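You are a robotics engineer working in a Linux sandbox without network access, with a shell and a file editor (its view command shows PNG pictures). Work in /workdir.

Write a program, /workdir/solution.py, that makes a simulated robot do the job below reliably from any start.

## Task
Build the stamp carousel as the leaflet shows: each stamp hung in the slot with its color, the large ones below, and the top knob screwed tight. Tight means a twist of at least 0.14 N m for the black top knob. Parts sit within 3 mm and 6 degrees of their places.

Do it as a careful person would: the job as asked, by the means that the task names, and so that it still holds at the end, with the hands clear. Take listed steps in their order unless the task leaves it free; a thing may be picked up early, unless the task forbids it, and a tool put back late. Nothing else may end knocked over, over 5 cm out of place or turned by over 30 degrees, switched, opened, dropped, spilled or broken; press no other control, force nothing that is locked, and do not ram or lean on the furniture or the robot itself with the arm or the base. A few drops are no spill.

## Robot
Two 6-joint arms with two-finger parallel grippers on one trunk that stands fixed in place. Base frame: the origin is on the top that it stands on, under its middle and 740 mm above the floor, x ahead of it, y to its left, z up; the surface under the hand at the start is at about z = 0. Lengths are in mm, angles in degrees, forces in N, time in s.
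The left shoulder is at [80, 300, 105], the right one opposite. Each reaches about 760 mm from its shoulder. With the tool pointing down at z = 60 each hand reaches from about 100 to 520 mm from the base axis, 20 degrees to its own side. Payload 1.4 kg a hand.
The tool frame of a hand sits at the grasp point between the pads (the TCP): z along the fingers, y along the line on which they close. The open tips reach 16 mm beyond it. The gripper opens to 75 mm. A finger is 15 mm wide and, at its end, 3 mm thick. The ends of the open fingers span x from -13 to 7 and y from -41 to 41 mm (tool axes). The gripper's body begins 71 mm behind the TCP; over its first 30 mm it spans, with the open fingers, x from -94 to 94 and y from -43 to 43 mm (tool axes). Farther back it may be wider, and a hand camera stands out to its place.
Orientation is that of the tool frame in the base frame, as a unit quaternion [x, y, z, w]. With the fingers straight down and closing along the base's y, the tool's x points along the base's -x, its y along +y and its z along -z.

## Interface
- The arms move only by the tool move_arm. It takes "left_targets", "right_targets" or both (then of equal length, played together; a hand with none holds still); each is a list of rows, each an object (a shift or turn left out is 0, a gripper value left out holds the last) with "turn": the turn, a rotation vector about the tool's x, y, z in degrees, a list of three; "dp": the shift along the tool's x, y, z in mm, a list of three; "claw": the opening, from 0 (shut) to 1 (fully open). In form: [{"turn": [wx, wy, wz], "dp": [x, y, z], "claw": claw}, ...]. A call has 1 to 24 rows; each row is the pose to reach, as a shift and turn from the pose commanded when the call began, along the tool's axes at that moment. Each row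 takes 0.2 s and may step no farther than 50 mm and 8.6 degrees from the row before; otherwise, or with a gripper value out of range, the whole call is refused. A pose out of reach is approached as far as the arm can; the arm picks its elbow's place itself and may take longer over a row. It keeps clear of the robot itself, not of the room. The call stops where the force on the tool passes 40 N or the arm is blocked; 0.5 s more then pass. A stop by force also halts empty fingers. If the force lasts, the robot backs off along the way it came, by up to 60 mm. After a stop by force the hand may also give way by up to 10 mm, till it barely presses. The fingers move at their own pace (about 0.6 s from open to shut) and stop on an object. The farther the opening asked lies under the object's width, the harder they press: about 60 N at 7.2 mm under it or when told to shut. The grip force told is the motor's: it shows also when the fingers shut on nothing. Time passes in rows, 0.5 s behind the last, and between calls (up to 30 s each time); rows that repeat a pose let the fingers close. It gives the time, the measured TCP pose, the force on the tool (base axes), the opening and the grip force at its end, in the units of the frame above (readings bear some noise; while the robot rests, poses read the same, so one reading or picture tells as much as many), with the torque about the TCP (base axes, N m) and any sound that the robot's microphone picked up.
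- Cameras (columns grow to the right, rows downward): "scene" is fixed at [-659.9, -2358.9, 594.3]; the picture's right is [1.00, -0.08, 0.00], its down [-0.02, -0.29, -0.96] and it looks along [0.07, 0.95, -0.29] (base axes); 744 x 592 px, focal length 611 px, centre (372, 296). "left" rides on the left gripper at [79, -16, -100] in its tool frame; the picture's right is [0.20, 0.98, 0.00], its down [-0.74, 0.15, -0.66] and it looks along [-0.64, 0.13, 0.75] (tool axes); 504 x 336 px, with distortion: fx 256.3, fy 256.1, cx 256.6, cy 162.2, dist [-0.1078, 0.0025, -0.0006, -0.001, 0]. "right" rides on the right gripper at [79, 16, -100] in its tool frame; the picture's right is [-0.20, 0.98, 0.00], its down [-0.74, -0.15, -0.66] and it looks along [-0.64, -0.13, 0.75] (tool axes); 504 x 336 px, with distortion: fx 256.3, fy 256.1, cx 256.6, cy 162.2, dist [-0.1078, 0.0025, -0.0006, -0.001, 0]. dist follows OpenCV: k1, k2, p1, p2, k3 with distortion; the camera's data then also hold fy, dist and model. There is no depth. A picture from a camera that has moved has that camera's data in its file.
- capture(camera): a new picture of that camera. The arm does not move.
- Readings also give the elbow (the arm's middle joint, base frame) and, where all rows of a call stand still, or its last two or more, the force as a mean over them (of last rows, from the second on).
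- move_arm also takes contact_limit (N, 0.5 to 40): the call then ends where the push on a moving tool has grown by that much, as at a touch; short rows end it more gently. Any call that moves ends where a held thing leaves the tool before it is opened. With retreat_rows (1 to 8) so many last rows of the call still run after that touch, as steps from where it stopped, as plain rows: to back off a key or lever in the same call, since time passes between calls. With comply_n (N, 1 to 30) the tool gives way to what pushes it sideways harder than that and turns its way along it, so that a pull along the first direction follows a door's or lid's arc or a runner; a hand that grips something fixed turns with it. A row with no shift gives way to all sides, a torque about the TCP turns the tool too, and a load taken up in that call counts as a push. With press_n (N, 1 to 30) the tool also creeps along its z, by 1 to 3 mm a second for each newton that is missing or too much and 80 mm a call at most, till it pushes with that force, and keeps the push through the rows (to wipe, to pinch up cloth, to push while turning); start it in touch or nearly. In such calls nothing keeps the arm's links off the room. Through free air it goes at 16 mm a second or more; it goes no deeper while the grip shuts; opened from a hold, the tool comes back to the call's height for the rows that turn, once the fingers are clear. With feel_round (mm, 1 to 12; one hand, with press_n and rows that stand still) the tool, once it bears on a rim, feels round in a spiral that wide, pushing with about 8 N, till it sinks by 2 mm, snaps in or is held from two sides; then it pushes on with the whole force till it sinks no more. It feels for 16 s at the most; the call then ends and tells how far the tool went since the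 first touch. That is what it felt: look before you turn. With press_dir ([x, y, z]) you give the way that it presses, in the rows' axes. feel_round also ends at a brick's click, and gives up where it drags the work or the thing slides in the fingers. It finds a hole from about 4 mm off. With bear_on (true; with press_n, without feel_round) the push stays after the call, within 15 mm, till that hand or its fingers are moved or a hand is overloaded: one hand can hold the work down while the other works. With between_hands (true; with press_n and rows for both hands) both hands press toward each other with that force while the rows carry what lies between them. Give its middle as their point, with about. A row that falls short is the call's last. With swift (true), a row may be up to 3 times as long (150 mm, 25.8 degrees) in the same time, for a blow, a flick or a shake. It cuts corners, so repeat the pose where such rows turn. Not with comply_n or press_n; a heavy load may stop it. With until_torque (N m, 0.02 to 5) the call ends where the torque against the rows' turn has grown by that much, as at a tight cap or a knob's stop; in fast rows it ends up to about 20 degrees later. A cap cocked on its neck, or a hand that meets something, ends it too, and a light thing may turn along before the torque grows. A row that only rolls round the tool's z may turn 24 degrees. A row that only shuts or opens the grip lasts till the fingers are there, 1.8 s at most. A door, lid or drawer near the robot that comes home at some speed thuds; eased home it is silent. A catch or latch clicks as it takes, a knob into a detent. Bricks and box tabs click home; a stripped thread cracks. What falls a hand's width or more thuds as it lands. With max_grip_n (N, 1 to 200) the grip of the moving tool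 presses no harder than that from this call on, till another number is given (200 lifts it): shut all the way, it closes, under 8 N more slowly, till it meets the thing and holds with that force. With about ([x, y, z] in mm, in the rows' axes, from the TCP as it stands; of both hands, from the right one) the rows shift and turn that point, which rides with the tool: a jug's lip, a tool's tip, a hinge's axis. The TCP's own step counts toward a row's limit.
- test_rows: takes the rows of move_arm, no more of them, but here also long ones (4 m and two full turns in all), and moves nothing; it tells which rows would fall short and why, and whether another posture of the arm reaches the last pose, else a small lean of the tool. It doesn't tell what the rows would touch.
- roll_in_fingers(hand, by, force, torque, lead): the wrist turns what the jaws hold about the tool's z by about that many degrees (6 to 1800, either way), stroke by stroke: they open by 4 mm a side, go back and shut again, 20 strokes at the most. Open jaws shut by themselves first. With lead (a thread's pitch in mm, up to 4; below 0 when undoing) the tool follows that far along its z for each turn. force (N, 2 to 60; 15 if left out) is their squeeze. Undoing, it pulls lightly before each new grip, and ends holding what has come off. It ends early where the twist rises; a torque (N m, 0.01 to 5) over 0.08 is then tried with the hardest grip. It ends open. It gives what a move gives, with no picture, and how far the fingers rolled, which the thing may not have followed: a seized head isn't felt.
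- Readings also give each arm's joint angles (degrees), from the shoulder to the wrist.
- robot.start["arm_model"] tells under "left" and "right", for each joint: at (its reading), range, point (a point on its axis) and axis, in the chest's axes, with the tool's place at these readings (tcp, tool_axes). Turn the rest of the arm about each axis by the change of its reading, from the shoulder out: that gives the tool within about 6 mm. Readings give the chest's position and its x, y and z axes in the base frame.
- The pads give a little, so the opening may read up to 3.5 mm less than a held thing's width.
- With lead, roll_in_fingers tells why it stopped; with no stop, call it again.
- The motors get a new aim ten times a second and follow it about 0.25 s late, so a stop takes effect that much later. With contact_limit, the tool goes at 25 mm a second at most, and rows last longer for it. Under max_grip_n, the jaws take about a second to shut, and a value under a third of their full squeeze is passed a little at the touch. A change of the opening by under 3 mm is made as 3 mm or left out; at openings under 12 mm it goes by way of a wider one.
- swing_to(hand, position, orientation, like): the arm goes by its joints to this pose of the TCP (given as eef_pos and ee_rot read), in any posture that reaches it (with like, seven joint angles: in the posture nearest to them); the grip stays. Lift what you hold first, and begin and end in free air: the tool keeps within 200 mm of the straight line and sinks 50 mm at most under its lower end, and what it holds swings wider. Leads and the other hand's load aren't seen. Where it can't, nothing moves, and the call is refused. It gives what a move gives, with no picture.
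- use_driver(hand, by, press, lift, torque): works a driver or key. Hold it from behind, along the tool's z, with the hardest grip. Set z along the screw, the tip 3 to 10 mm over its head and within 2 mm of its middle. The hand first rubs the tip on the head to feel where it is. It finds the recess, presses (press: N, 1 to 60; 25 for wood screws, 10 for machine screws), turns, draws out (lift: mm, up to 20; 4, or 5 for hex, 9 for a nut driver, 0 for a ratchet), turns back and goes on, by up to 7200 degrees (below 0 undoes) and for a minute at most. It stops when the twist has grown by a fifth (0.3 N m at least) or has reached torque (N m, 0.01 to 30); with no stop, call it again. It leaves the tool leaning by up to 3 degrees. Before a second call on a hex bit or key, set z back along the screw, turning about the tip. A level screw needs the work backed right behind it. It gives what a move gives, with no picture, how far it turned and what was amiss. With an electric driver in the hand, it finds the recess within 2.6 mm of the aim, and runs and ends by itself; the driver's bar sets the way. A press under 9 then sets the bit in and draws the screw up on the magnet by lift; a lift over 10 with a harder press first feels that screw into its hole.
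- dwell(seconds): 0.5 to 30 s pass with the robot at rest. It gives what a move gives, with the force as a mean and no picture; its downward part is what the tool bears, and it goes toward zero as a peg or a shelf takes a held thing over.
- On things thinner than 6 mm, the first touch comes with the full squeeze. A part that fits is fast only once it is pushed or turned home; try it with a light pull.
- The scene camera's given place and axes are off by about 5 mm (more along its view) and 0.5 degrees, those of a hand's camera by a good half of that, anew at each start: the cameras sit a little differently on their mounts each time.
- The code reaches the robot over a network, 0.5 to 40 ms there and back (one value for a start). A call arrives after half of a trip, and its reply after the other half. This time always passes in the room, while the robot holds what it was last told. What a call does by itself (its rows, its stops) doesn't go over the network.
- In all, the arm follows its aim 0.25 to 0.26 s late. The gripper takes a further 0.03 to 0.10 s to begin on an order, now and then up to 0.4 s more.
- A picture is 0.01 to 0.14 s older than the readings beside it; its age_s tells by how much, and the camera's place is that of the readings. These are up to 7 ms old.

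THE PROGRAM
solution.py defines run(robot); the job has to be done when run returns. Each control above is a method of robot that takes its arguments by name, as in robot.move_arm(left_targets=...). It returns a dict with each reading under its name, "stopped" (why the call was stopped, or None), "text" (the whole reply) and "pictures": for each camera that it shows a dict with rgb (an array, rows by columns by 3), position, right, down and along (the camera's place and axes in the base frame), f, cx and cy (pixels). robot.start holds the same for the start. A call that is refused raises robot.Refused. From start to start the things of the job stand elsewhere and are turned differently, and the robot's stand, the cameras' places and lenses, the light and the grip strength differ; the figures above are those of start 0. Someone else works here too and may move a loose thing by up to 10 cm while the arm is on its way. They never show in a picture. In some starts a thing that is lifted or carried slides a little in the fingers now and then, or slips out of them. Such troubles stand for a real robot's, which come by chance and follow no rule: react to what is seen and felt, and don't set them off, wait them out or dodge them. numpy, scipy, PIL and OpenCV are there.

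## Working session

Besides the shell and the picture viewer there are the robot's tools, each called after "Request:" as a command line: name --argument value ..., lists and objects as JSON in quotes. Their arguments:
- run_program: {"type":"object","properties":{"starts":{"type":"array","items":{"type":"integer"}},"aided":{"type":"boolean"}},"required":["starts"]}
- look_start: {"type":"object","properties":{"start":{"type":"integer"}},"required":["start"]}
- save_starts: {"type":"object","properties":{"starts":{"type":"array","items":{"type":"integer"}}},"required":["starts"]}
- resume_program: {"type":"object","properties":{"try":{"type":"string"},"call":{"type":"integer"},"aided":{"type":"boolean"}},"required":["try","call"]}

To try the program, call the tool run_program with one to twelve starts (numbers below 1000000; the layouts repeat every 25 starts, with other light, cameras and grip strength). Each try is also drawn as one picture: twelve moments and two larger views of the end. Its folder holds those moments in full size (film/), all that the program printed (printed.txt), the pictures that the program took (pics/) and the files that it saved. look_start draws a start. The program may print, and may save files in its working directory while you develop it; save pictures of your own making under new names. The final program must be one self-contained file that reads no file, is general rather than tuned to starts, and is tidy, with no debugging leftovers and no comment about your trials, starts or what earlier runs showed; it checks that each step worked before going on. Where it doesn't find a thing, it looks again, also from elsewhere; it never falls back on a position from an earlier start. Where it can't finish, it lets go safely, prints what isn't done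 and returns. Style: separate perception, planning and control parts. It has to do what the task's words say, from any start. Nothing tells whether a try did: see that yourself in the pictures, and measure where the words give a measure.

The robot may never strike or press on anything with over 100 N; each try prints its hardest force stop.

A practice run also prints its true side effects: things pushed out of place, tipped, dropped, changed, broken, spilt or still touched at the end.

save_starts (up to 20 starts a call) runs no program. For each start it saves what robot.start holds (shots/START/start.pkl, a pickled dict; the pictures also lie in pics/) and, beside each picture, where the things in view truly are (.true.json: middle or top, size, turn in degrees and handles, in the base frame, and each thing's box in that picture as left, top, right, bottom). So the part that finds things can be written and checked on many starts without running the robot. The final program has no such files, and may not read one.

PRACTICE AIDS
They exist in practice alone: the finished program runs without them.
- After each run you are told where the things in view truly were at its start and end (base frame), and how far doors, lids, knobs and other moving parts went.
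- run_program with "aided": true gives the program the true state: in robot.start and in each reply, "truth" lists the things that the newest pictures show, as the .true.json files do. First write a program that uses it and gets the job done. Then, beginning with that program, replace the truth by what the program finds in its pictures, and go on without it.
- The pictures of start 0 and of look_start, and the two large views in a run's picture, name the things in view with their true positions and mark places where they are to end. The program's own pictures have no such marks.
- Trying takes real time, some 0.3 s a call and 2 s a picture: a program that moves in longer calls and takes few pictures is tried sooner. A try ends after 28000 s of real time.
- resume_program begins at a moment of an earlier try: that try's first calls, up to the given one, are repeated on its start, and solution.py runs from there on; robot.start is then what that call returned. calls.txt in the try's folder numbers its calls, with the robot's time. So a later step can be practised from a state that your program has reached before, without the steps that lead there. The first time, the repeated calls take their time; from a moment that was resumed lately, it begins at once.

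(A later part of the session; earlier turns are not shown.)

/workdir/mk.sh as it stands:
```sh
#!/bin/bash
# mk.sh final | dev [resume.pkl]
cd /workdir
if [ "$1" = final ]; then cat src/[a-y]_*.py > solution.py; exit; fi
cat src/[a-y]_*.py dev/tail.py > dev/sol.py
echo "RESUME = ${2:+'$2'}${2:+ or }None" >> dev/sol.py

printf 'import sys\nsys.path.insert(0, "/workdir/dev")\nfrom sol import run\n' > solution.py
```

Request:
run_program --starts '[500,501,502,503,504,505,506,507,508,509,510,511]'

```text
start 500: the program ran to its end; ended at 1725 s after 868 calls; force stops 0; side effects: none; picture: runs/057_start500/film.png
truly, at the start (base frame, mm): long wooden sleeve middle [277.0, -287.0, 33.0], turned -9.0 degrees; large stamp wheel middle [438.0, 73.0, 15.0], turned -72.0 degrees; large yellow stamp middle [213.0, 30.0, 32.0], turned 156.0 degrees; large purple stamp middle [283.0, 103.0, 32.0], turned -103.0 degrees; large green stamp middle [375.0, 272.0, 32.0], turned -136.0 degrees; large pink stamp middle [245.0, 157.0, 32.0], turned -7.0 degrees; large orange stamp middle [161.0, 132.0, 32.0], turned -164.0 degrees; short wooden sleeve middle [456.0, -121.0, 23.0], turned 109.0 degrees; small stamp wheel middle [419.0, -390.0, 15.0], turned 91.0 degrees; small black stamp middle [218.0, -483.0, 29.0], turned -131.0 degrees; small orange stamp middle [378.0, -497.0, 29.0], turned -32.0 degrees; small red stamp middle [228.0, -353.0, 29.0], turned -9.0 degrees; small blue stamp middle [469.0, -272.0, 29.0], turned 21.0 degrees; small yellow stamp middle [181.0, -372.0, 29.0], turned 177.0 degrees; brass collar middle [115.0, -22.0, 4.0], turned -42.0 degrees; black top knob middle [324.0, -280.0, 15.0], turned -4.0 degrees
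truly, at the end (base frame, mm): long wooden sleeve middle [334.0, -161.0, 51.0], turned -11.0 degrees; large stamp wheel middle [333.0, -161.0, 98.0], turned 85.0 degrees; large red stamp middle [340.0, -91.0, 75.0], turned 175.0 degrees; large blue stamp middle [289.0, -108.0, 75.0], turned -139.0 degrees; large yellow stamp middle [264.0, -155.0, 75.0], turned -96.0 degrees; large purple stamp middle [280.0, -206.0, 75.0], turned -50.0 degrees; large green stamp middle [328.0, -230.0, 75.0], turned -5.0 degrees; large pink stamp middle [377.0, -214.0, 75.0], turned 41.0 degrees; large teal stamp middle [402.0, -167.0, 75.0], turned 85.0 degrees; large orange stamp middle [386.0, -116.0, 75.0], turned 129.0 degrees; short wooden sleeve middle [334.0, -161.0, 136.0], turned 119.0 degrees; small stamp wheel middle [333.0, -161.0, 173.0], turned 68.0 degrees; small black stamp middle [353.0, -114.0, 153.0], turned 158.0 degrees; small orange stamp middle [301.0, -121.0, 153.0], turned -143.0 degrees; small green stamp middle [282.0, -168.0, 153.0], turned -83.0 degrees; small red stamp middle [313.0, -208.0, 153.0], turned -22.0 degrees
The carousel is built and its knob is tight.

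start 501: the program ran to its end; ended at 1730 s after 872 calls; force stops 0; side effects: none; picture: runs/057_start501/film.png
truly, at the start (base frame, mm): long wooden sleeve middle [399.0, 21.0, 33.0], turned 35.0 degrees; large stamp wheel middle [395.0, 345.0, 15.0], turned -85.0 degrees; large blue stamp middle [361.0, 571.0, 32.0], turned -74.0 degrees; large purple stamp middle [234.0, 300.0, 32.0], turned -46.0 degrees; large green stamp middle [200.0, 187.0, 32.0], turned 57.0 degrees; large pink stamp middle [375.0, 504.0, 32.0], turned 77.0 degrees; large teal stamp middle [216.0, -74.0, 32.0], turned 139.0 degrees; large orange stamp middle [131.0, 175.0, 32.0], turned -74.0 degrees; short wooden sleeve middle [491.0, 216.0, 23.0], turned 70.0 degrees; small stamp wheel middle [402.0, -100.0, 15.0], turned -17.0 degrees; small orange stamp middle [106.0, -112.0, 29.0], turned -84.0 degrees; small green stamp middle [241.0, 98.0, 29.0], turned 117.0 degrees; small red stamp middle [244.0, -3.0, 29.0], turned -15.0 degrees; small blue stamp middle [288.0, 36.0, 29.0], turned -68.0 degrees; small yellow stamp middle [473.0, 34.0, 29.0], turned 111.0 degrees; brass collar middle [460.0, 148.0, 4.0], turned 132.0 degrees
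truly, at the end (base frame, mm): large stamp wheel middle [333.0, 140.0, 98.0], turned -147.0 degrees; large blue stamp middle [318.0, 73.0, 75.0], turned -11.0 degrees; large yellow stamp middle [371.0, 83.0, 75.0], turned 33.0 degrees; large purple stamp middle [401.0, 127.0, 75.0], turned 79.0 degrees; large teal stamp middle [295.0, 199.0, 75.0], turned -147.0 degrees; large orange stamp middle [265.0, 155.0, 75.0], turned -101.0 degrees; short wooden sleeve middle [334.0, 140.0, 136.0], turned 79.0 degrees; small stamp wheel middle [333.0, 140.0, 173.0], turned 81.0 degrees; small black stamp middle [341.0, 190.0, 153.0], turned 173.0 degrees; small orange stamp middle [293.0, 172.0, 153.0], turned -128.0 degrees; small green stamp middle [285.0, 121.0, 153.0], turned -70.0 degrees; small red stamp middle [325.0, 89.0, 153.0], turned -8.0 degrees; small blue stamp middle [372.0, 107.0, 153.0], turned 53.0 degrees; small yellow stamp middle [381.0, 158.0, 153.0], turned 112.0 degrees; brass collar middle [333.0, 141.0, 192.0], turned -155.0 degrees; black top knob middle [333.0, 141.0, 212.0], turned -132.0 degrees
Trying again: the collar is not where it was.
Trying again: the hand would come too near the robot's body.
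The carousel is built and its knob is tight.

start 502: the program ran to its end; ended at 1876 s after 918 calls; force stops 0; side effects: none; picture: runs/057_start502/film.png
truly, at the start (base frame, mm): long wooden sleeve middle [476.0, -91.0, 33.0], turned -72.0 degrees; large stamp wheel middle [418.0, 87.0, 15.0], turned -61.0 degrees; large red stamp middle [202.0, 120.0, 32.0], turned -40.0 degrees; large blue stamp middle [287.0, 244.0, 32.0], turned -133.0 degrees; large yellow stamp middle [193.0, 195.0, 32.0], turned 139.0 degrees; large purple stamp middle [360.0, 257.0, 32.0], turned 30.0 degrees; large teal stamp middle [175.0, -56.0, 32.0], turned -137.0 degrees; short wooden sleeve middle [306.0, -420.0, 23.0], turned 98.0 degrees; small stamp wheel middle [450.0, -395.0, 15.0], turned -70.0 degrees; small black stamp middle [303.0, -279.0, 29.0], turned 1.0 degrees; small orange stamp middle [217.0, -438.0, 29.0], turned -146.0 degrees; small green stamp middle [379.0, -275.0, 29.0], turned -148.0 degrees; small red stamp middle [432.0, -105.0, 29.0], turned 9.0 degrees; small blue stamp middle [258.0, -523.0, 29.0], turned 25.0 degrees; small yellow stamp middle [428.0, -243.0, 29.0], turned -115.0 degrees; brass collar middle [234.0, -388.0, 4.0], turned 50.0 degrees
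truly, at the end (base frame, mm): long wooden sleeve middle [332.0, -159.0, 51.0], turned -163.0 degrees; large stamp wheel middle [331.0, -159.0, 98.0], turned 83.0 degrees; large red stamp middle [341.0, -91.0, 75.0], turned 172.0 degrees; large blue stamp middle [288.0, -104.0, 75.0], turned -142.0 degrees; large yellow stamp middle [263.0, -150.0, 75.0], turned -96.0 degrees; large purple stamp middle [276.0, -203.0, 75.0], turned -53.0 degrees; large green stamp middle [322.0, -228.0, 75.0], turned -7.0 degrees; large pink stamp middle [374.0, -215.0, 75.0], turned 38.0 degrees; large teal stamp middle [400.0, -167.0, 75.0], turned 82.0 degrees; large orange stamp middle [386.0, -117.0, 75.0], turned 127.0 degrees; short wooden sleeve middle [332.0, -160.0, 136.0], turned 132.0 degrees; small stamp wheel middle [331.0, -159.0, 173.0], turned -146.0 degrees; small black stamp middle [289.0, -188.0, 153.0], turned -58.0 degrees; small orange stamp middle [336.0, -210.0, 153.0], turned 3.0 degrees; small green stamp middle [377.0, -182.0, 153.0], turned 65.0 degrees; small red stamp middle [373.0, -130.0, 153.0], turned 123.0 degrees
Trying again: the large orange stamp is not where it was.
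The carousel is built and its knob is tight.

start 503: the program ran to its end; ended at 1789 s after 895 calls; force stops 0; side effects: none; picture: runs/057_start503/film.png
truly, at the start (base frame, mm): long wooden sleeve middle [462.0, 149.0, 33.0], turned 68.0 degrees; large stamp wheel middle [424.0, 380.0, 15.0], turned -82.0 degrees; large blue stamp middle [204.0, 440.0, 32.0], turned 66.0 degrees; large yellow stamp middle [301.0, 26.0, 32.0], turned -92.0 degrees; large purple stamp middle [105.0, 473.0, 32.0], turned -73.0 degrees; large green stamp middle [164.0, 152.0, 32.0], turned 4.0 degrees; large pink stamp middle [274.0, 565.0, 32.0], turned 101.0 degrees; large teal stamp middle [214.0, 81.0, 32.0], turned -81.0 degrees; large orange stamp middle [183.0, 330.0, 32.0], turned 102.0 degrees; short wooden sleeve middle [221.0, 10.0, 23.0], turned -107.0 degrees; small stamp wheel middle [415.0, -24.0, 15.0], turned 82.0 degrees; small orange stamp middle [315.0, -164.0, 29.0], turned 161.0 degrees; small green stamp middle [110.0, -44.0, 29.0], turned -28.0 degrees; small red stamp middle [150.0, 23.0, 29.0], turned -152.0 degrees; small blue stamp middle [416.0, -177.0, 29.0], turned 11.0 degrees; small yellow stamp middle [453.0, 237.0, 29.0], turned -151.0 degrees
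truly, at the end (base frame, mm): long wooden sleeve middle [335.0, 143.0, 51.0], turned 98.0 degrees; large stamp wheel middle [335.0, 143.0, 98.0], turned 179.0 degrees; large red stamp middle [265.0, 145.0, 75.0], turned -90.0 degrees; large blue stamp middle [285.0, 95.0, 75.0], turned -46.0 degrees; large yellow stamp middle [333.0, 73.0, 75.0], turned -3.0 degrees; large teal stamp middle [337.0, 212.0, 75.0], turned 177.0 degrees; large orange stamp middle [286.0, 192.0, 75.0], turned -137.0 degrees; small stamp wheel middle [335.0, 143.0, 173.0], turned 154.0 degrees; small black stamp middle [288.0, 166.0, 153.0], turned -116.0 degrees; small orange stamp middle [293.0, 114.0, 153.0], turned -57.0 degrees; small green stamp middle [339.0, 92.0, 153.0], turned 7.0 degrees; small red stamp middle [382.0, 121.0, 153.0], turned 64.0 degrees; small blue stamp middle [377.0, 172.0, 153.0], turned 125.0 degrees; small yellow stamp middle [330.0, 194.0, 153.0], turned -176.0 degrees; brass collar middle [334.0, 143.0, 192.0], turned -65.0 degrees; black top knob middle [335.0, 143.0, 212.0], turned -86.0 degrees
Trying again: the hand would come too near the robot's body.
The carousel is built and its knob is tight.

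start 504: the program ran to its end; ended at 1791 s after 890 calls; force stops 0; side effects: none; picture: runs/057_start504/film.png
truly, at the start (base frame, mm): long wooden sleeve middle [462.0, -169.0, 33.0], turned 41.0 degrees; large stamp wheel middle [421.0, 36.0, 15.0], turned 179.0 degrees; large red stamp middle [288.0, -16.0, 32.0], turned -158.0 degrees; large blue stamp middle [205.0, 187.0, 32.0], turned 130.0 degrees; large yellow stamp middle [472.0, 219.0, 32.0], turned 43.0 degrees; large purple stamp middle [203.0, -147.0, 32.0], turned -19.0 degrees; large pink stamp middle [370.0, 310.0, 32.0], turned 166.0 degrees; large teal stamp middle [196.0, 100.0, 32.0], turned 152.0 degrees; large orange stamp middle [160.0, 270.0, 32.0], turned 92.0 degrees; short wooden sleeve middle [244.0, -234.0, 23.0], turned -19.0 degrees; small stamp wheel middle [402.0, -424.0, 15.0], turned 90.0 degrees; small black stamp middle [208.0, -412.0, 29.0], turned 29.0 degrees; small orange stamp middle [195.0, -229.0, 29.0], turned 113.0 degrees; small green stamp middle [170.0, -367.0, 29.0], turned 18.0 degrees; small blue stamp middle [227.0, -331.0, 29.0], turned 176.0 degrees; small yellow stamp middle [400.0, -309.0, 29.0], turned -18.0 degrees
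truly, at the end (base frame, mm): long wooden sleeve middle [334.0, -160.0, 51.0], turned 34.0 degrees; large stamp wheel middle [333.0, -160.0, 98.0], turned 91.0 degrees; large red stamp middle [333.0, -91.0, 75.0], turned -179.0 degrees; large blue stamp middle [284.0, -111.0, 75.0], turned -133.0 degrees; large yellow stamp middle [263.0, -160.0, 75.0], turned -89.0 degrees; large purple stamp middle [285.0, -209.0, 75.0], turned -43.0 degrees; large green stamp middle [333.0, -229.0, 75.0], turned 1.0 degrees; large pink stamp middle [382.0, -209.0, 75.0], turned 46.0 degrees; large teal stamp middle [403.0, -160.0, 75.0], turned 92.0 degrees; large orange stamp middle [382.0, -110.0, 75.0], turned 135.0 degrees; short wooden sleeve middle [334.0, -159.0, 136.0], turned 54.0 degrees; small stamp wheel middle [334.0, -160.0, 173.0], turned -3.0 degrees; small black stamp middle [385.0, -163.0, 153.0], turned 87.0 degrees; small orange stamp middle [362.0, -116.0, 153.0], turned 147.0 degrees; small green stamp middle [311.0, -114.0, 153.0], turned -152.0 degrees; small red stamp middle [283.0, -158.0, 153.0], turned -93.0 degrees
Trying again: the small yellow stamp faces another way.
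Trying again: the hand would come too near the robot's body.
The carousel is built and its knob is tight.

start 505: the program ran to its end; ended at 1911 s after 984 calls; force stops 0; side effects: none; picture: runs/057_start505/film.png
truly, at the start (base frame, mm): long wooden sleeve middle [170.0, -74.0, 33.0], turned -162.0 degrees; large stamp wheel middle [433.0, 225.0, 15.0], turned -92.0 degrees; large red stamp middle [183.0, 35.0, 32.0], turned -171.0 degrees; large blue stamp middle [11.0, 94.0, 32.0], turned -118.0 degrees; large yellow stamp middle [353.0, 85.0, 32.0], turned -11.0 degrees; large purple stamp middle [257.0, 192.0, 32.0], turned -160.0 degrees; large green stamp middle [249.0, 273.0, 32.0], turned -137.0 degrees; large teal stamp middle [118.0, 137.0, 32.0], turned -50.0 degrees; large orange stamp middle [255.0, 103.0, 32.0], turned 157.0 degrees; short wooden sleeve middle [238.0, -109.0, 23.0], turned -112.0 degrees; small stamp wheel middle [419.0, -278.0, 15.0], turned -95.0 degrees; small black stamp middle [332.0, -133.0, 29.0], turned -37.0 degrees; small orange stamp middle [271.0, -167.0, 29.0], turned 105.0 degrees; small green stamp middle [139.0, -149.0, 29.0], turned -114.0 degrees; small blue stamp middle [453.0, 31.0, 29.0], turned -171.0 degrees; small yellow stamp middle [98.0, -38.0, 29.0], turned -73.0 degrees
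truly, at the end (base frame, mm): large stamp wheel middle [334.0, -9.0, 98.0], turned -164.0 degrees; large red stamp middle [267.0, -29.0, 75.0], turned -76.0 degrees; large blue stamp middle [300.0, -70.0, 75.0], turned -30.0 degrees; large yellow stamp middle [352.0, -76.0, 75.0], turned 15.0 degrees; large purple stamp middle [394.0, -44.0, 75.0], turned 61.0 degrees; large green stamp middle [402.0, 9.0, 75.0], turned 106.0 degrees; large pink stamp middle [368.0, 50.0, 75.0], turned 151.0 degrees; large teal stamp middle [315.0, 58.0, 75.0], turned -163.0 degrees; large orange stamp middle [273.0, 24.0, 75.0], turned -119.0 degrees; small stamp wheel middle [334.0, -10.0, 173.0], turned -131.0 degrees; small black stamp middle [300.0, -48.0, 153.0], turned -39.0 degrees; small orange stamp middle [351.0, -58.0, 153.0], turned 20.0 degrees; small green stamp middle [384.0, -20.0, 153.0], turned 79.0 degrees; small red stamp middle [368.0, 28.0, 153.0], turned 139.0 degrees; small blue stamp middle [317.0, 39.0, 153.0], turned -160.0 degrees; small yellow stamp middle [284.0, 1.0, 153.0], turned -101.0 degrees
Trying again: row 1 (row 1: the arm would meet the robot's body; short by 9.0 mm and 2.0 degrees).
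Trying again: the hand would come too near the robot's body.
Trying again: the hand would come too near the robot's body.
The carousel is built and its knob is tight.

start 506: the program ran to its end; ended at 1749 s after 880 calls; force stops 0; side effects: none; picture: runs/057_start506/film.png
truly, at the start (base frame, mm): long wooden sleeve middle [389.0, -147.0, 33.0], turned -24.0 degrees; large stamp wheel middle [454.0, 260.0, 15.0], turned -80.0 degrees; large red stamp middle [286.0, 144.0, 32.0], turned 24.0 degrees; large blue stamp middle [277.0, 347.0, 32.0], turned 88.0 degrees; large yellow stamp middle [214.0, 419.0, 32.0], turned -128.0 degrees; large purple stamp middle [188.0, 199.0, 32.0], turned 134.0 degrees; large green stamp middle [417.0, 412.0, 32.0], turned 13.0 degrees; large pink stamp middle [180.0, 258.0, 32.0], turned 84.0 degrees; large teal stamp middle [152.0, 417.0, 32.0], turned -136.0 degrees; large orange stamp middle [215.0, 81.0, 32.0], turned -63.0 degrees; short wooden sleeve middle [460.0, 92.0, 23.0], turned 71.0 degrees; small stamp wheel middle [454.0, -294.0, 15.0], turned -5.0 degrees; small black stamp middle [226.0, -165.0, 29.0], turned 141.0 degrees; small orange stamp middle [486.0, -47.0, 29.0], turned -144.0 degrees; small red stamp middle [279.0, -108.0, 29.0], turned 112.0 degrees; small blue stamp middle [159.0, -49.0, 29.0], turned -54.0 degrees
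truly, at the end (base frame, mm): large stamp wheel middle [335.0, -12.0, 98.0], turned -138.0 degrees; large red stamp middle [284.0, -59.0, 75.0], turned -48.0 degrees; large blue stamp middle [333.0, -82.0, 75.0], turned -3.0 degrees; large yellow stamp middle [382.0, -62.0, 75.0], turned 43.0 degrees; large purple stamp middle [405.0, -14.0, 75.0], turned 89.0 degrees; large pink stamp middle [338.0, 57.0, 75.0], turned 177.0 degrees; large teal stamp middle [287.0, 39.0, 75.0], turned -137.0 degrees; large orange stamp middle [266.0, -9.0, 75.0], turned -92.0 degrees; small stamp wheel middle [335.0, -11.0, 173.0], turned 97.0 degrees; small black stamp middle [329.0, 39.0, 153.0], turned -173.0 degrees; small orange stamp middle [288.0, 10.0, 153.0], turned -112.0 degrees; small green stamp middle [295.0, -42.0, 153.0], turned -55.0 degrees; small red stamp middle [341.0, -62.0, 153.0], turned 7.0 degrees; small blue stamp middle [383.0, -32.0, 153.0], turned 67.0 degrees; black top knob middle [335.0, -11.0, 212.0], turned 55.0 degrees; green tab card middle [297.0, -446.0, 14.0], turned 0.0 degrees
Trying again: the hand would come too near the robot's body.
Trying again: the hand would come too near the robot's body.
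The carousel is built and its knob is tight.

start 507: the program ran to its end; ended at 2132 s after 1150 calls; force stops 0; side effects: none; picture: runs/057_start507/film.png
truly, at the start (base frame, mm): long wooden sleeve middle [513.0, 421.0, 33.0], turned 117.0 degrees; large stamp wheel middle [407.0, 865.0, 15.0], turned 88.0 degrees; large red stamp middle [365.0, 667.0, 32.0], turned -15.0 degrees; large blue stamp middle [156.0, 401.0, 32.0], turned 75.0 degrees; large yellow stamp middle [218.0, 611.0, 32.0], turned -89.0 degrees; large purple stamp middle [67.0, 616.0, 32.0], turned 124.0 degrees; large green stamp middle [72.0, 744.0, 32.0], turned -13.0 degrees; large pink stamp middle [285.0, 593.0, 32.0], turned -148.0 degrees; large teal stamp middle [365.0, 540.0, 32.0], turned -120.0 degrees; large orange stamp middle [215.0, 475.0, 32.0], turned 100.0 degrees; short wooden sleeve middle [431.0, 680.0, 23.0], turned -49.0 degrees; small stamp wheel middle [328.0, 275.0, 15.0], turned -89.0 degrees; small black stamp middle [153.0, 179.0, 29.0], turned -65.0 degrees; small orange stamp middle [359.0, 140.0, 29.0], turned -162.0 degrees; small green stamp middle [190.0, 319.0, 29.0], turned -11.0 degrees; small red stamp middle [510.0, 377.0, 29.0], turned 81.0 degrees
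truly, at the end (base frame, mm): large stamp wheel middle [334.0, 440.0, 98.0], turned -81.0 degrees; large red stamp middle [345.0, 372.0, 75.0], turned 9.0 degrees; large blue stamp middle [390.0, 400.0, 75.0], turned 54.0 degrees; large teal stamp middle [266.0, 428.0, 75.0], turned -82.0 degrees; large orange stamp middle [292.0, 385.0, 75.0], turned -33.0 degrees; small stamp wheel middle [335.0, 440.0, 173.0], turned 84.0 degrees; small orange stamp middle [293.0, 470.0, 153.0], turned -128.0 degrees; small green stamp middle [287.0, 419.0, 153.0], turned -67.0 degrees; small red stamp middle [329.0, 389.0, 153.0], turned -8.0 degrees; small blue stamp middle [376.0, 409.0, 153.0], turned 54.0 degrees; small yellow stamp middle [382.0, 460.0, 153.0], turned 115.0 degrees; brass collar middle [334.0, 440.0, 192.0], turned 165.0 degrees; black top knob middle [334.0, 440.0, 212.0], turned -20.0 degrees; binder back board middle [325.0, -326.0, 41.0], turned -90.0 degrees; carousel foot middle [334.0, 440.0, 104.0], turned -91.0 degrees; red banded receipt bundle middle [290.0, -472.0, 5.0], turned 0.0 degrees
Trying again: the fingers did not get round the large wheel.
Trying again: the fingers did not get round the large wheel.
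Trying again: the fingers did not get round the large pink stamp.
Trying again: the small black stamp is not where it was.
Trying again: the knob is not where it was.
The carousel is built and its knob is tight.

start 508: the program ran to its end; ended at 1662 s after 837 calls; force stops 0; side effects: none; picture: runs/057_start508/film.png
truly, at the start (base frame, mm): long wooden sleeve middle [210.0, 156.0, 33.0], turned -41.0 degrees; large stamp wheel middle [400.0, 468.0, 15.0], turned -177.0 degrees; large red stamp middle [243.0, 463.0, 32.0], turned 2.0 degrees; large blue stamp middle [273.0, 337.0, 32.0], turned -170.0 degrees; large yellow stamp middle [470.0, 602.0, 32.0], turned -23.0 degrees; large green stamp middle [54.0, 443.0, 32.0], turned -92.0 degrees; large pink stamp middle [325.0, 692.0, 32.0], turned 55.0 degrees; large teal stamp middle [182.0, 411.0, 32.0], turned -138.0 degrees; large orange stamp middle [267.0, 661.0, 32.0], turned 78.0 degrees; short wooden sleeve middle [468.0, 70.0, 23.0], turned 87.0 degrees; small stamp wheel middle [516.0, -58.0, 15.0], turned 90.0 degrees; small black stamp middle [119.0, -51.0, 29.0], turned 16.0 degrees; small green stamp middle [319.0, 41.0, 29.0], turned -93.0 degrees; small red stamp middle [340.0, -83.0, 29.0], turned 122.0 degrees; small yellow stamp middle [320.0, -21.0, 29.0], turned 111.0 degrees; black top knob middle [388.0, 36.0, 15.0], turned -83.0 degrees
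truly, at the end (base frame, mm): large stamp wheel middle [333.0, 242.0, 98.0], turned -72.0 degrees; large red stamp middle [355.0, 176.0, 75.0], turned 19.0 degrees; large blue stamp middle [395.0, 211.0, 75.0], turned 64.0 degrees; large yellow stamp middle [400.0, 264.0, 75.0], turned 108.0 degrees; large green stamp middle [310.0, 309.0, 75.0], turned -161.0 degrees; large pink stamp middle [271.0, 274.0, 75.0], turned -117.0 degrees; large teal stamp middle [267.0, 221.0, 75.0], turned -72.0 degrees; large orange stamp middle [303.0, 180.0, 75.0], turned -26.0 degrees; short wooden sleeve middle [332.0, 242.0, 136.0], turned 118.0 degrees; small stamp wheel middle [332.0, 243.0, 173.0], turned -156.0 degrees; small black stamp middle [285.0, 221.0, 153.0], turned -66.0 degrees; small orange stamp middle [326.0, 191.0, 153.0], turned -6.0 degrees; small green stamp middle [374.0, 213.0, 153.0], turned 52.0 degrees; small red stamp middle [379.0, 264.0, 153.0], turned 114.0 degrees; small blue stamp middle [337.0, 294.0, 153.0], turned 174.0 degrees; small yellow stamp middle [290.0, 272.0, 153.0], turned -126.0 degrees
Trying again: the large wheel is not where it was.
The carousel is built and its knob is tight.

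start 509: the program ran to its end; ended at 1924 s after 1012 calls; force stops 0; side effects: none; picture: runs/057_start509/film.png
truly, at the start (base frame, mm): long wooden sleeve middle [463.0, 63.0, 33.0], turned -177.0 degrees; large stamp wheel middle [411.0, 439.0, 15.0], turned -10.0 degrees; large red stamp middle [449.0, 238.0, 32.0], turned 23.0 degrees; large blue stamp middle [203.0, 539.0, 32.0], turned 123.0 degrees; large yellow stamp middle [248.0, -16.0, 32.0], turned -12.0 degrees; large purple stamp middle [79.0, 426.0, 32.0], turned -159.0 degrees; large green stamp middle [180.0, 175.0, 32.0], turned 136.0 degrees; large teal stamp middle [310.0, 275.0, 32.0], turned 110.0 degrees; short wooden sleeve middle [378.0, 50.0, 23.0], turned 96.0 degrees; small stamp wheel middle [429.0, -57.0, 15.0], turned 89.0 degrees; small black stamp middle [371.0, -194.0, 29.0], turned 82.0 degrees; small green stamp middle [52.0, -83.0, 29.0], turned 123.0 degrees; small red stamp middle [183.0, -84.0, 29.0], turned 157.0 degrees; small yellow stamp middle [505.0, 131.0, 29.0], turned 73.0 degrees; brass collar middle [153.0, -6.0, 4.0], turned 132.0 degrees; black top knob middle [161.0, 80.0, 15.0], turned -49.0 degrees
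truly, at the end (base frame, mm): large stamp wheel middle [333.0, 140.0, 98.0], turned -177.0 degrees; large red stamp middle [263.0, 135.0, 75.0], turned -85.0 degrees; large yellow stamp middle [337.0, 71.0, 75.0], turned 4.0 degrees; large purple stamp middle [385.0, 95.0, 75.0], turned 47.0 degrees; large green stamp middle [402.0, 143.0, 75.0], turned 93.0 degrees; large orange stamp middle [280.0, 186.0, 75.0], turned -131.0 degrees; small stamp wheel middle [333.0, 141.0, 173.0], turned -84.0 degrees; small black stamp middle [338.0, 90.0, 153.0], turned 7.0 degrees; small orange stamp middle [380.0, 120.0, 153.0], turned 68.0 degrees; small red stamp middle [327.0, 191.0, 153.0], turned -173.0 degrees; small blue stamp middle [286.0, 161.0, 153.0], turned -113.0 degrees; small yellow stamp middle [292.0, 110.0, 153.0], turned -54.0 degrees; brass collar middle [333.0, 140.0, 192.0], turned 178.0 degrees; black top knob middle [333.0, 141.0, 212.0], turned -15.0 degrees; yellow tab card middle [297.0, -382.0, 14.0], turned 0.0 degrees; green tab card middle [297.0, -296.0, 14.0], turned 0.0 degrees
Trying again: the hand would come too near the robot's body.
Trying again: the hand would come too near the robot's body.
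Trying again: the hand would come too near the robot's body.
The carousel is built and its knob is tight.

start 510: the program ran to its end; ended at 1783 s after 895 calls; force stops 0; side effects: none; picture: runs/057_start510/film.png
truly, at the start (base frame, mm): long wooden sleeve middle [427.0, 232.0, 33.0], turned 104.0 degrees; large stamp wheel middle [435.0, 431.0, 15.0], turned -94.0 degrees; large red stamp middle [306.0, 565.0, 32.0], turned 132.0 degrees; large blue stamp middle [296.0, 285.0, 32.0], turned -37.0 degrees; large yellow stamp middle [370.0, 244.0, 32.0], turned 126.0 degrees; large green stamp middle [216.0, 392.0, 32.0], turned -71.0 degrees; large pink stamp middle [274.0, 483.0, 32.0], turned 143.0 degrees; large teal stamp middle [299.0, 369.0, 32.0], turned -70.0 degrees; large orange stamp middle [59.0, 452.0, 32.0], turned 104.0 degrees; short wooden sleeve middle [465.0, 178.0, 23.0], turned -73.0 degrees; small stamp wheel middle [398.0, -55.0, 15.0], turned 131.0 degrees; small black stamp middle [149.0, -128.0, 29.0], turned 68.0 degrees; small orange stamp middle [175.0, 131.0, 29.0], turned -146.0 degrees; small green stamp middle [258.0, -202.0, 29.0], turned 176.0 degrees; small red stamp middle [225.0, 156.0, 29.0], turned -12.0 degrees; small blue stamp middle [227.0, 86.0, 29.0], turned -99.0 degrees
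truly, at the end (base frame, mm): large stamp wheel middle [334.0, 143.0, 98.0], turned -40.0 degrees; large purple stamp middle [327.0, 213.0, 75.0], turned -173.0 degrees; large green stamp middle [281.0, 188.0, 75.0], turned -130.0 degrees; large pink stamp middle [265.0, 137.0, 75.0], turned -87.0 degrees; large teal stamp middle [288.0, 90.0, 75.0], turned -39.0 degrees; large orange stamp middle [339.0, 74.0, 75.0], turned 6.0 degrees; small stamp wheel middle [334.0, 143.0, 173.0], turned -1.0 degrees; small black stamp middle [385.0, 141.0, 153.0], turned 88.0 degrees; small orange stamp middle [360.0, 187.0, 153.0], turned 149.0 degrees; small green stamp middle [310.0, 188.0, 153.0], turned -151.0 degrees; small red stamp middle [283.0, 143.0, 153.0], turned -92.0 degrees; small blue stamp middle [308.0, 99.0, 153.0], turned -30.0 degrees; small yellow stamp middle [359.0, 98.0, 153.0], turned 29.0 degrees; brass collar middle [334.0, 143.0, 192.0], turned -142.0 degrees; black top knob middle [334.0, 142.0, 212.0], turned -7.0 degrees; yellow tab card middle [297.0, -382.0, 14.0], turned 0.0 degrees
Trying again: the large pink stamp is not where it was.
Trying again: row 1 (row 1: the arm would meet the robot's body; short by 7.0 mm and 2.0 degrees).
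Trying again: the hand would come too near the robot's body.
The carousel is built and its knob is tight.

start 511: the program ran to its end; ended at 1858 s after 933 calls; force stops 0; side effects: none; picture: runs/057_start511/film.png
truly, at the start (base frame, mm): long wooden sleeve middle [504.0, -325.0, 33.0], turned 65.0 degrees; large stamp wheel middle [421.0, 55.0, 15.0], turned -50.0 degrees; large red stamp middle [203.0, 70.0, 32.0], turned 149.0 degrees; large yellow stamp middle [205.0, 153.0, 32.0], turned -178.0 degrees; large purple stamp middle [339.0, 261.0, 32.0], turned 158.0 degrees; large green stamp middle [410.0, 248.0, 32.0], turned -102.0 degrees; large pink stamp middle [65.0, -153.0, 32.0], turned 63.0 degrees; large teal stamp middle [229.0, 264.0, 32.0], turned 41.0 degrees; large orange stamp middle [169.0, -183.0, 32.0], turned -150.0 degrees; short wooden sleeve middle [360.0, -290.0, 23.0], turned -120.0 degrees; small stamp wheel middle [422.0, -456.0, 15.0], turned -175.0 degrees; small black stamp middle [158.0, -392.0, 29.0], turned 109.0 degrees; small orange stamp middle [264.0, -371.0, 29.0], turned -71.0 degrees; small green stamp middle [233.0, -187.0, 29.0], turned 92.0 degrees; small red stamp middle [132.0, -324.0, 29.0], turned -164.0 degrees; small yellow stamp middle [272.0, -279.0, 29.0], turned -169.0 degrees
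truly, at the end (base frame, mm): long wooden sleeve middle [335.0, -160.0, 51.0], turned 107.0 degrees; large stamp wheel middle [334.0, -160.0, 98.0], turned -18.0 degrees; large red stamp middle [400.0, -181.0, 75.0], turned 71.0 degrees; large blue stamp middle [397.0, -130.0, 75.0], turned 117.0 degrees; large yellow stamp middle [356.0, -95.0, 75.0], turned 161.0 degrees; large purple stamp middle [303.0, -97.0, 75.0], turned -153.0 degrees; large green stamp middle [268.0, -138.0, 75.0], turned -108.0 degrees; large pink stamp middle [272.0, -190.0, 75.0], turned -63.0 degrees; large teal stamp middle [311.0, -225.0, 75.0], turned -20.0 degrees; large orange stamp middle [365.0, -222.0, 75.0], turned 26.0 degrees; short wooden sleeve middle [334.0, -160.0, 136.0], turned -134.0 degrees; small stamp wheel middle [334.0, -159.0, 173.0], turned 95.0 degrees; small black stamp middle [330.0, -108.0, 153.0], turned -175.0 degrees; small orange stamp middle [287.0, -139.0, 153.0], turned -115.0 degrees; small green stamp middle [292.0, -188.0, 153.0], turned -55.0 degrees; small red stamp middle [338.0, -210.0, 153.0], turned 5.0 degrees
Trying again: stopped in row 6 (right hand): the held thing left the tool; the commanded pose is now the measured one.
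Trying again: the large wheel is not where it was.
Trying again: the hand would come too near the robot's body.
Trying again: the hand would come too near the robot's body.
Trying again: the hand would come too near the robot's body.
Trying again: the small red stamp faces another way.
The carousel is built and its knob is tight.
```

View /workdir/runs/057_start511/film.png

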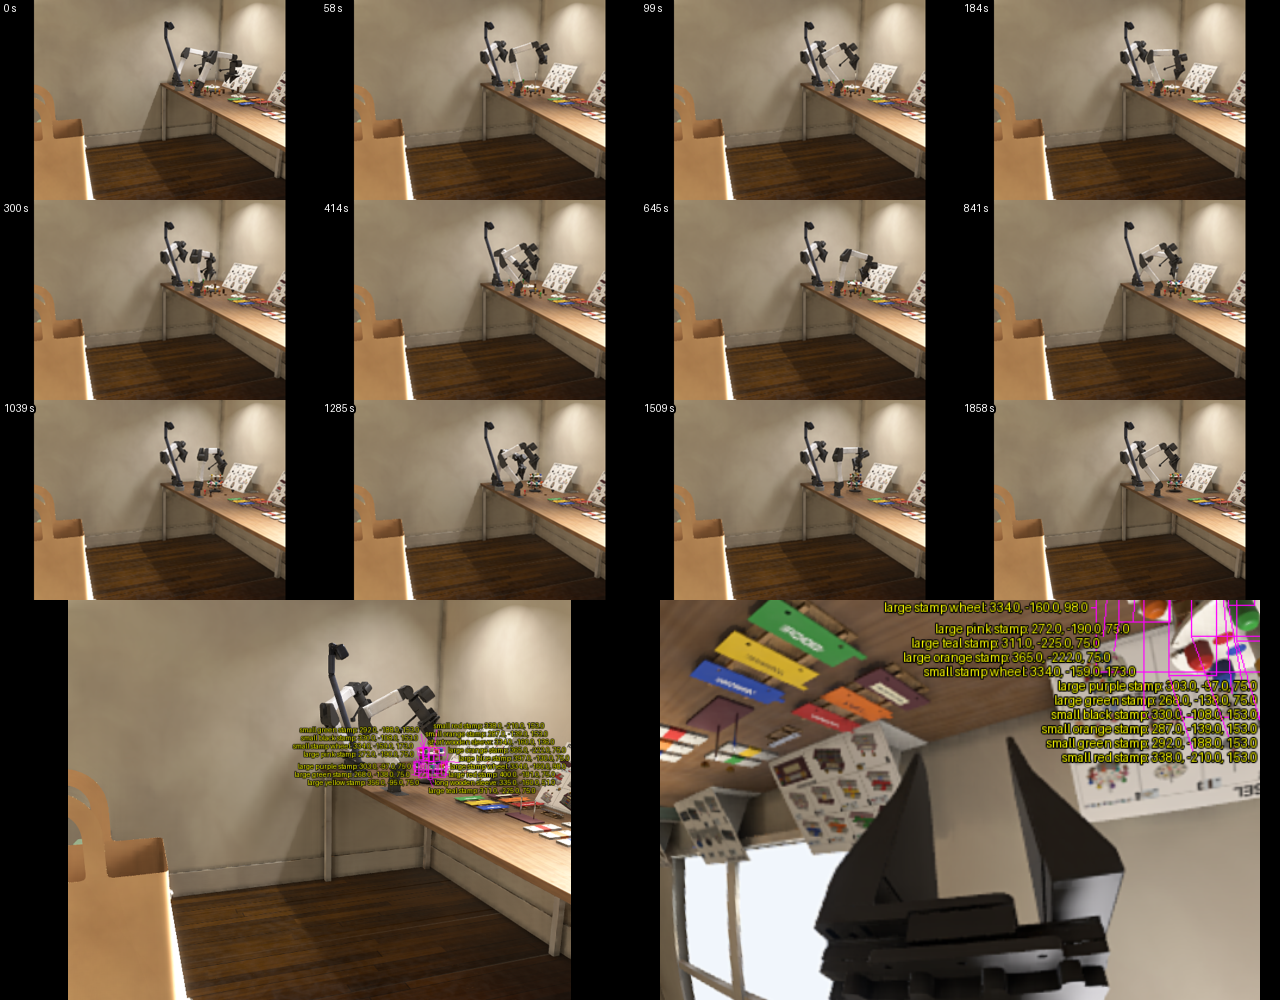

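```bash
cd /workdir/runs; ls 057_start511 057_start511/film; tail -5 057_start511/calls.txt; cat 057_start511/printed.txt | head
```

```text
057_start511:
calls.txt
film
film.png
pics
printed.txt
solution.py

057_start511/film:
00_0s.png
01_58s.png
02_99s.png
03_184s.png
04_300s.png
05_414s.png
06_645s.png
07_841s.png
08_1039s.png
09_1285s.png
10_1509s.png
11_1858s.png
929 1851.4 s move_arm
930 1852.1 s move_arm
931 1853.0 s move_arm
932 1854.4 s move_arm
933 1858.3 s move_arm
Trying again: stopped in row 6 (right hand): the held thing left the tool; the commanded pose is now the measured one.
Trying again: the large wheel is not where it was.
Trying again: the hand would come too near the robot's body.
Trying again: the hand would come too near the robot's body.
Trying again: the hand would come too near the robot's body.
Trying again: the small red stamp faces another way.
The carousel is built and its knob is tight.
```

```bash
cd /workdir; ./mk.sh dev
```

```text
(no output)
```

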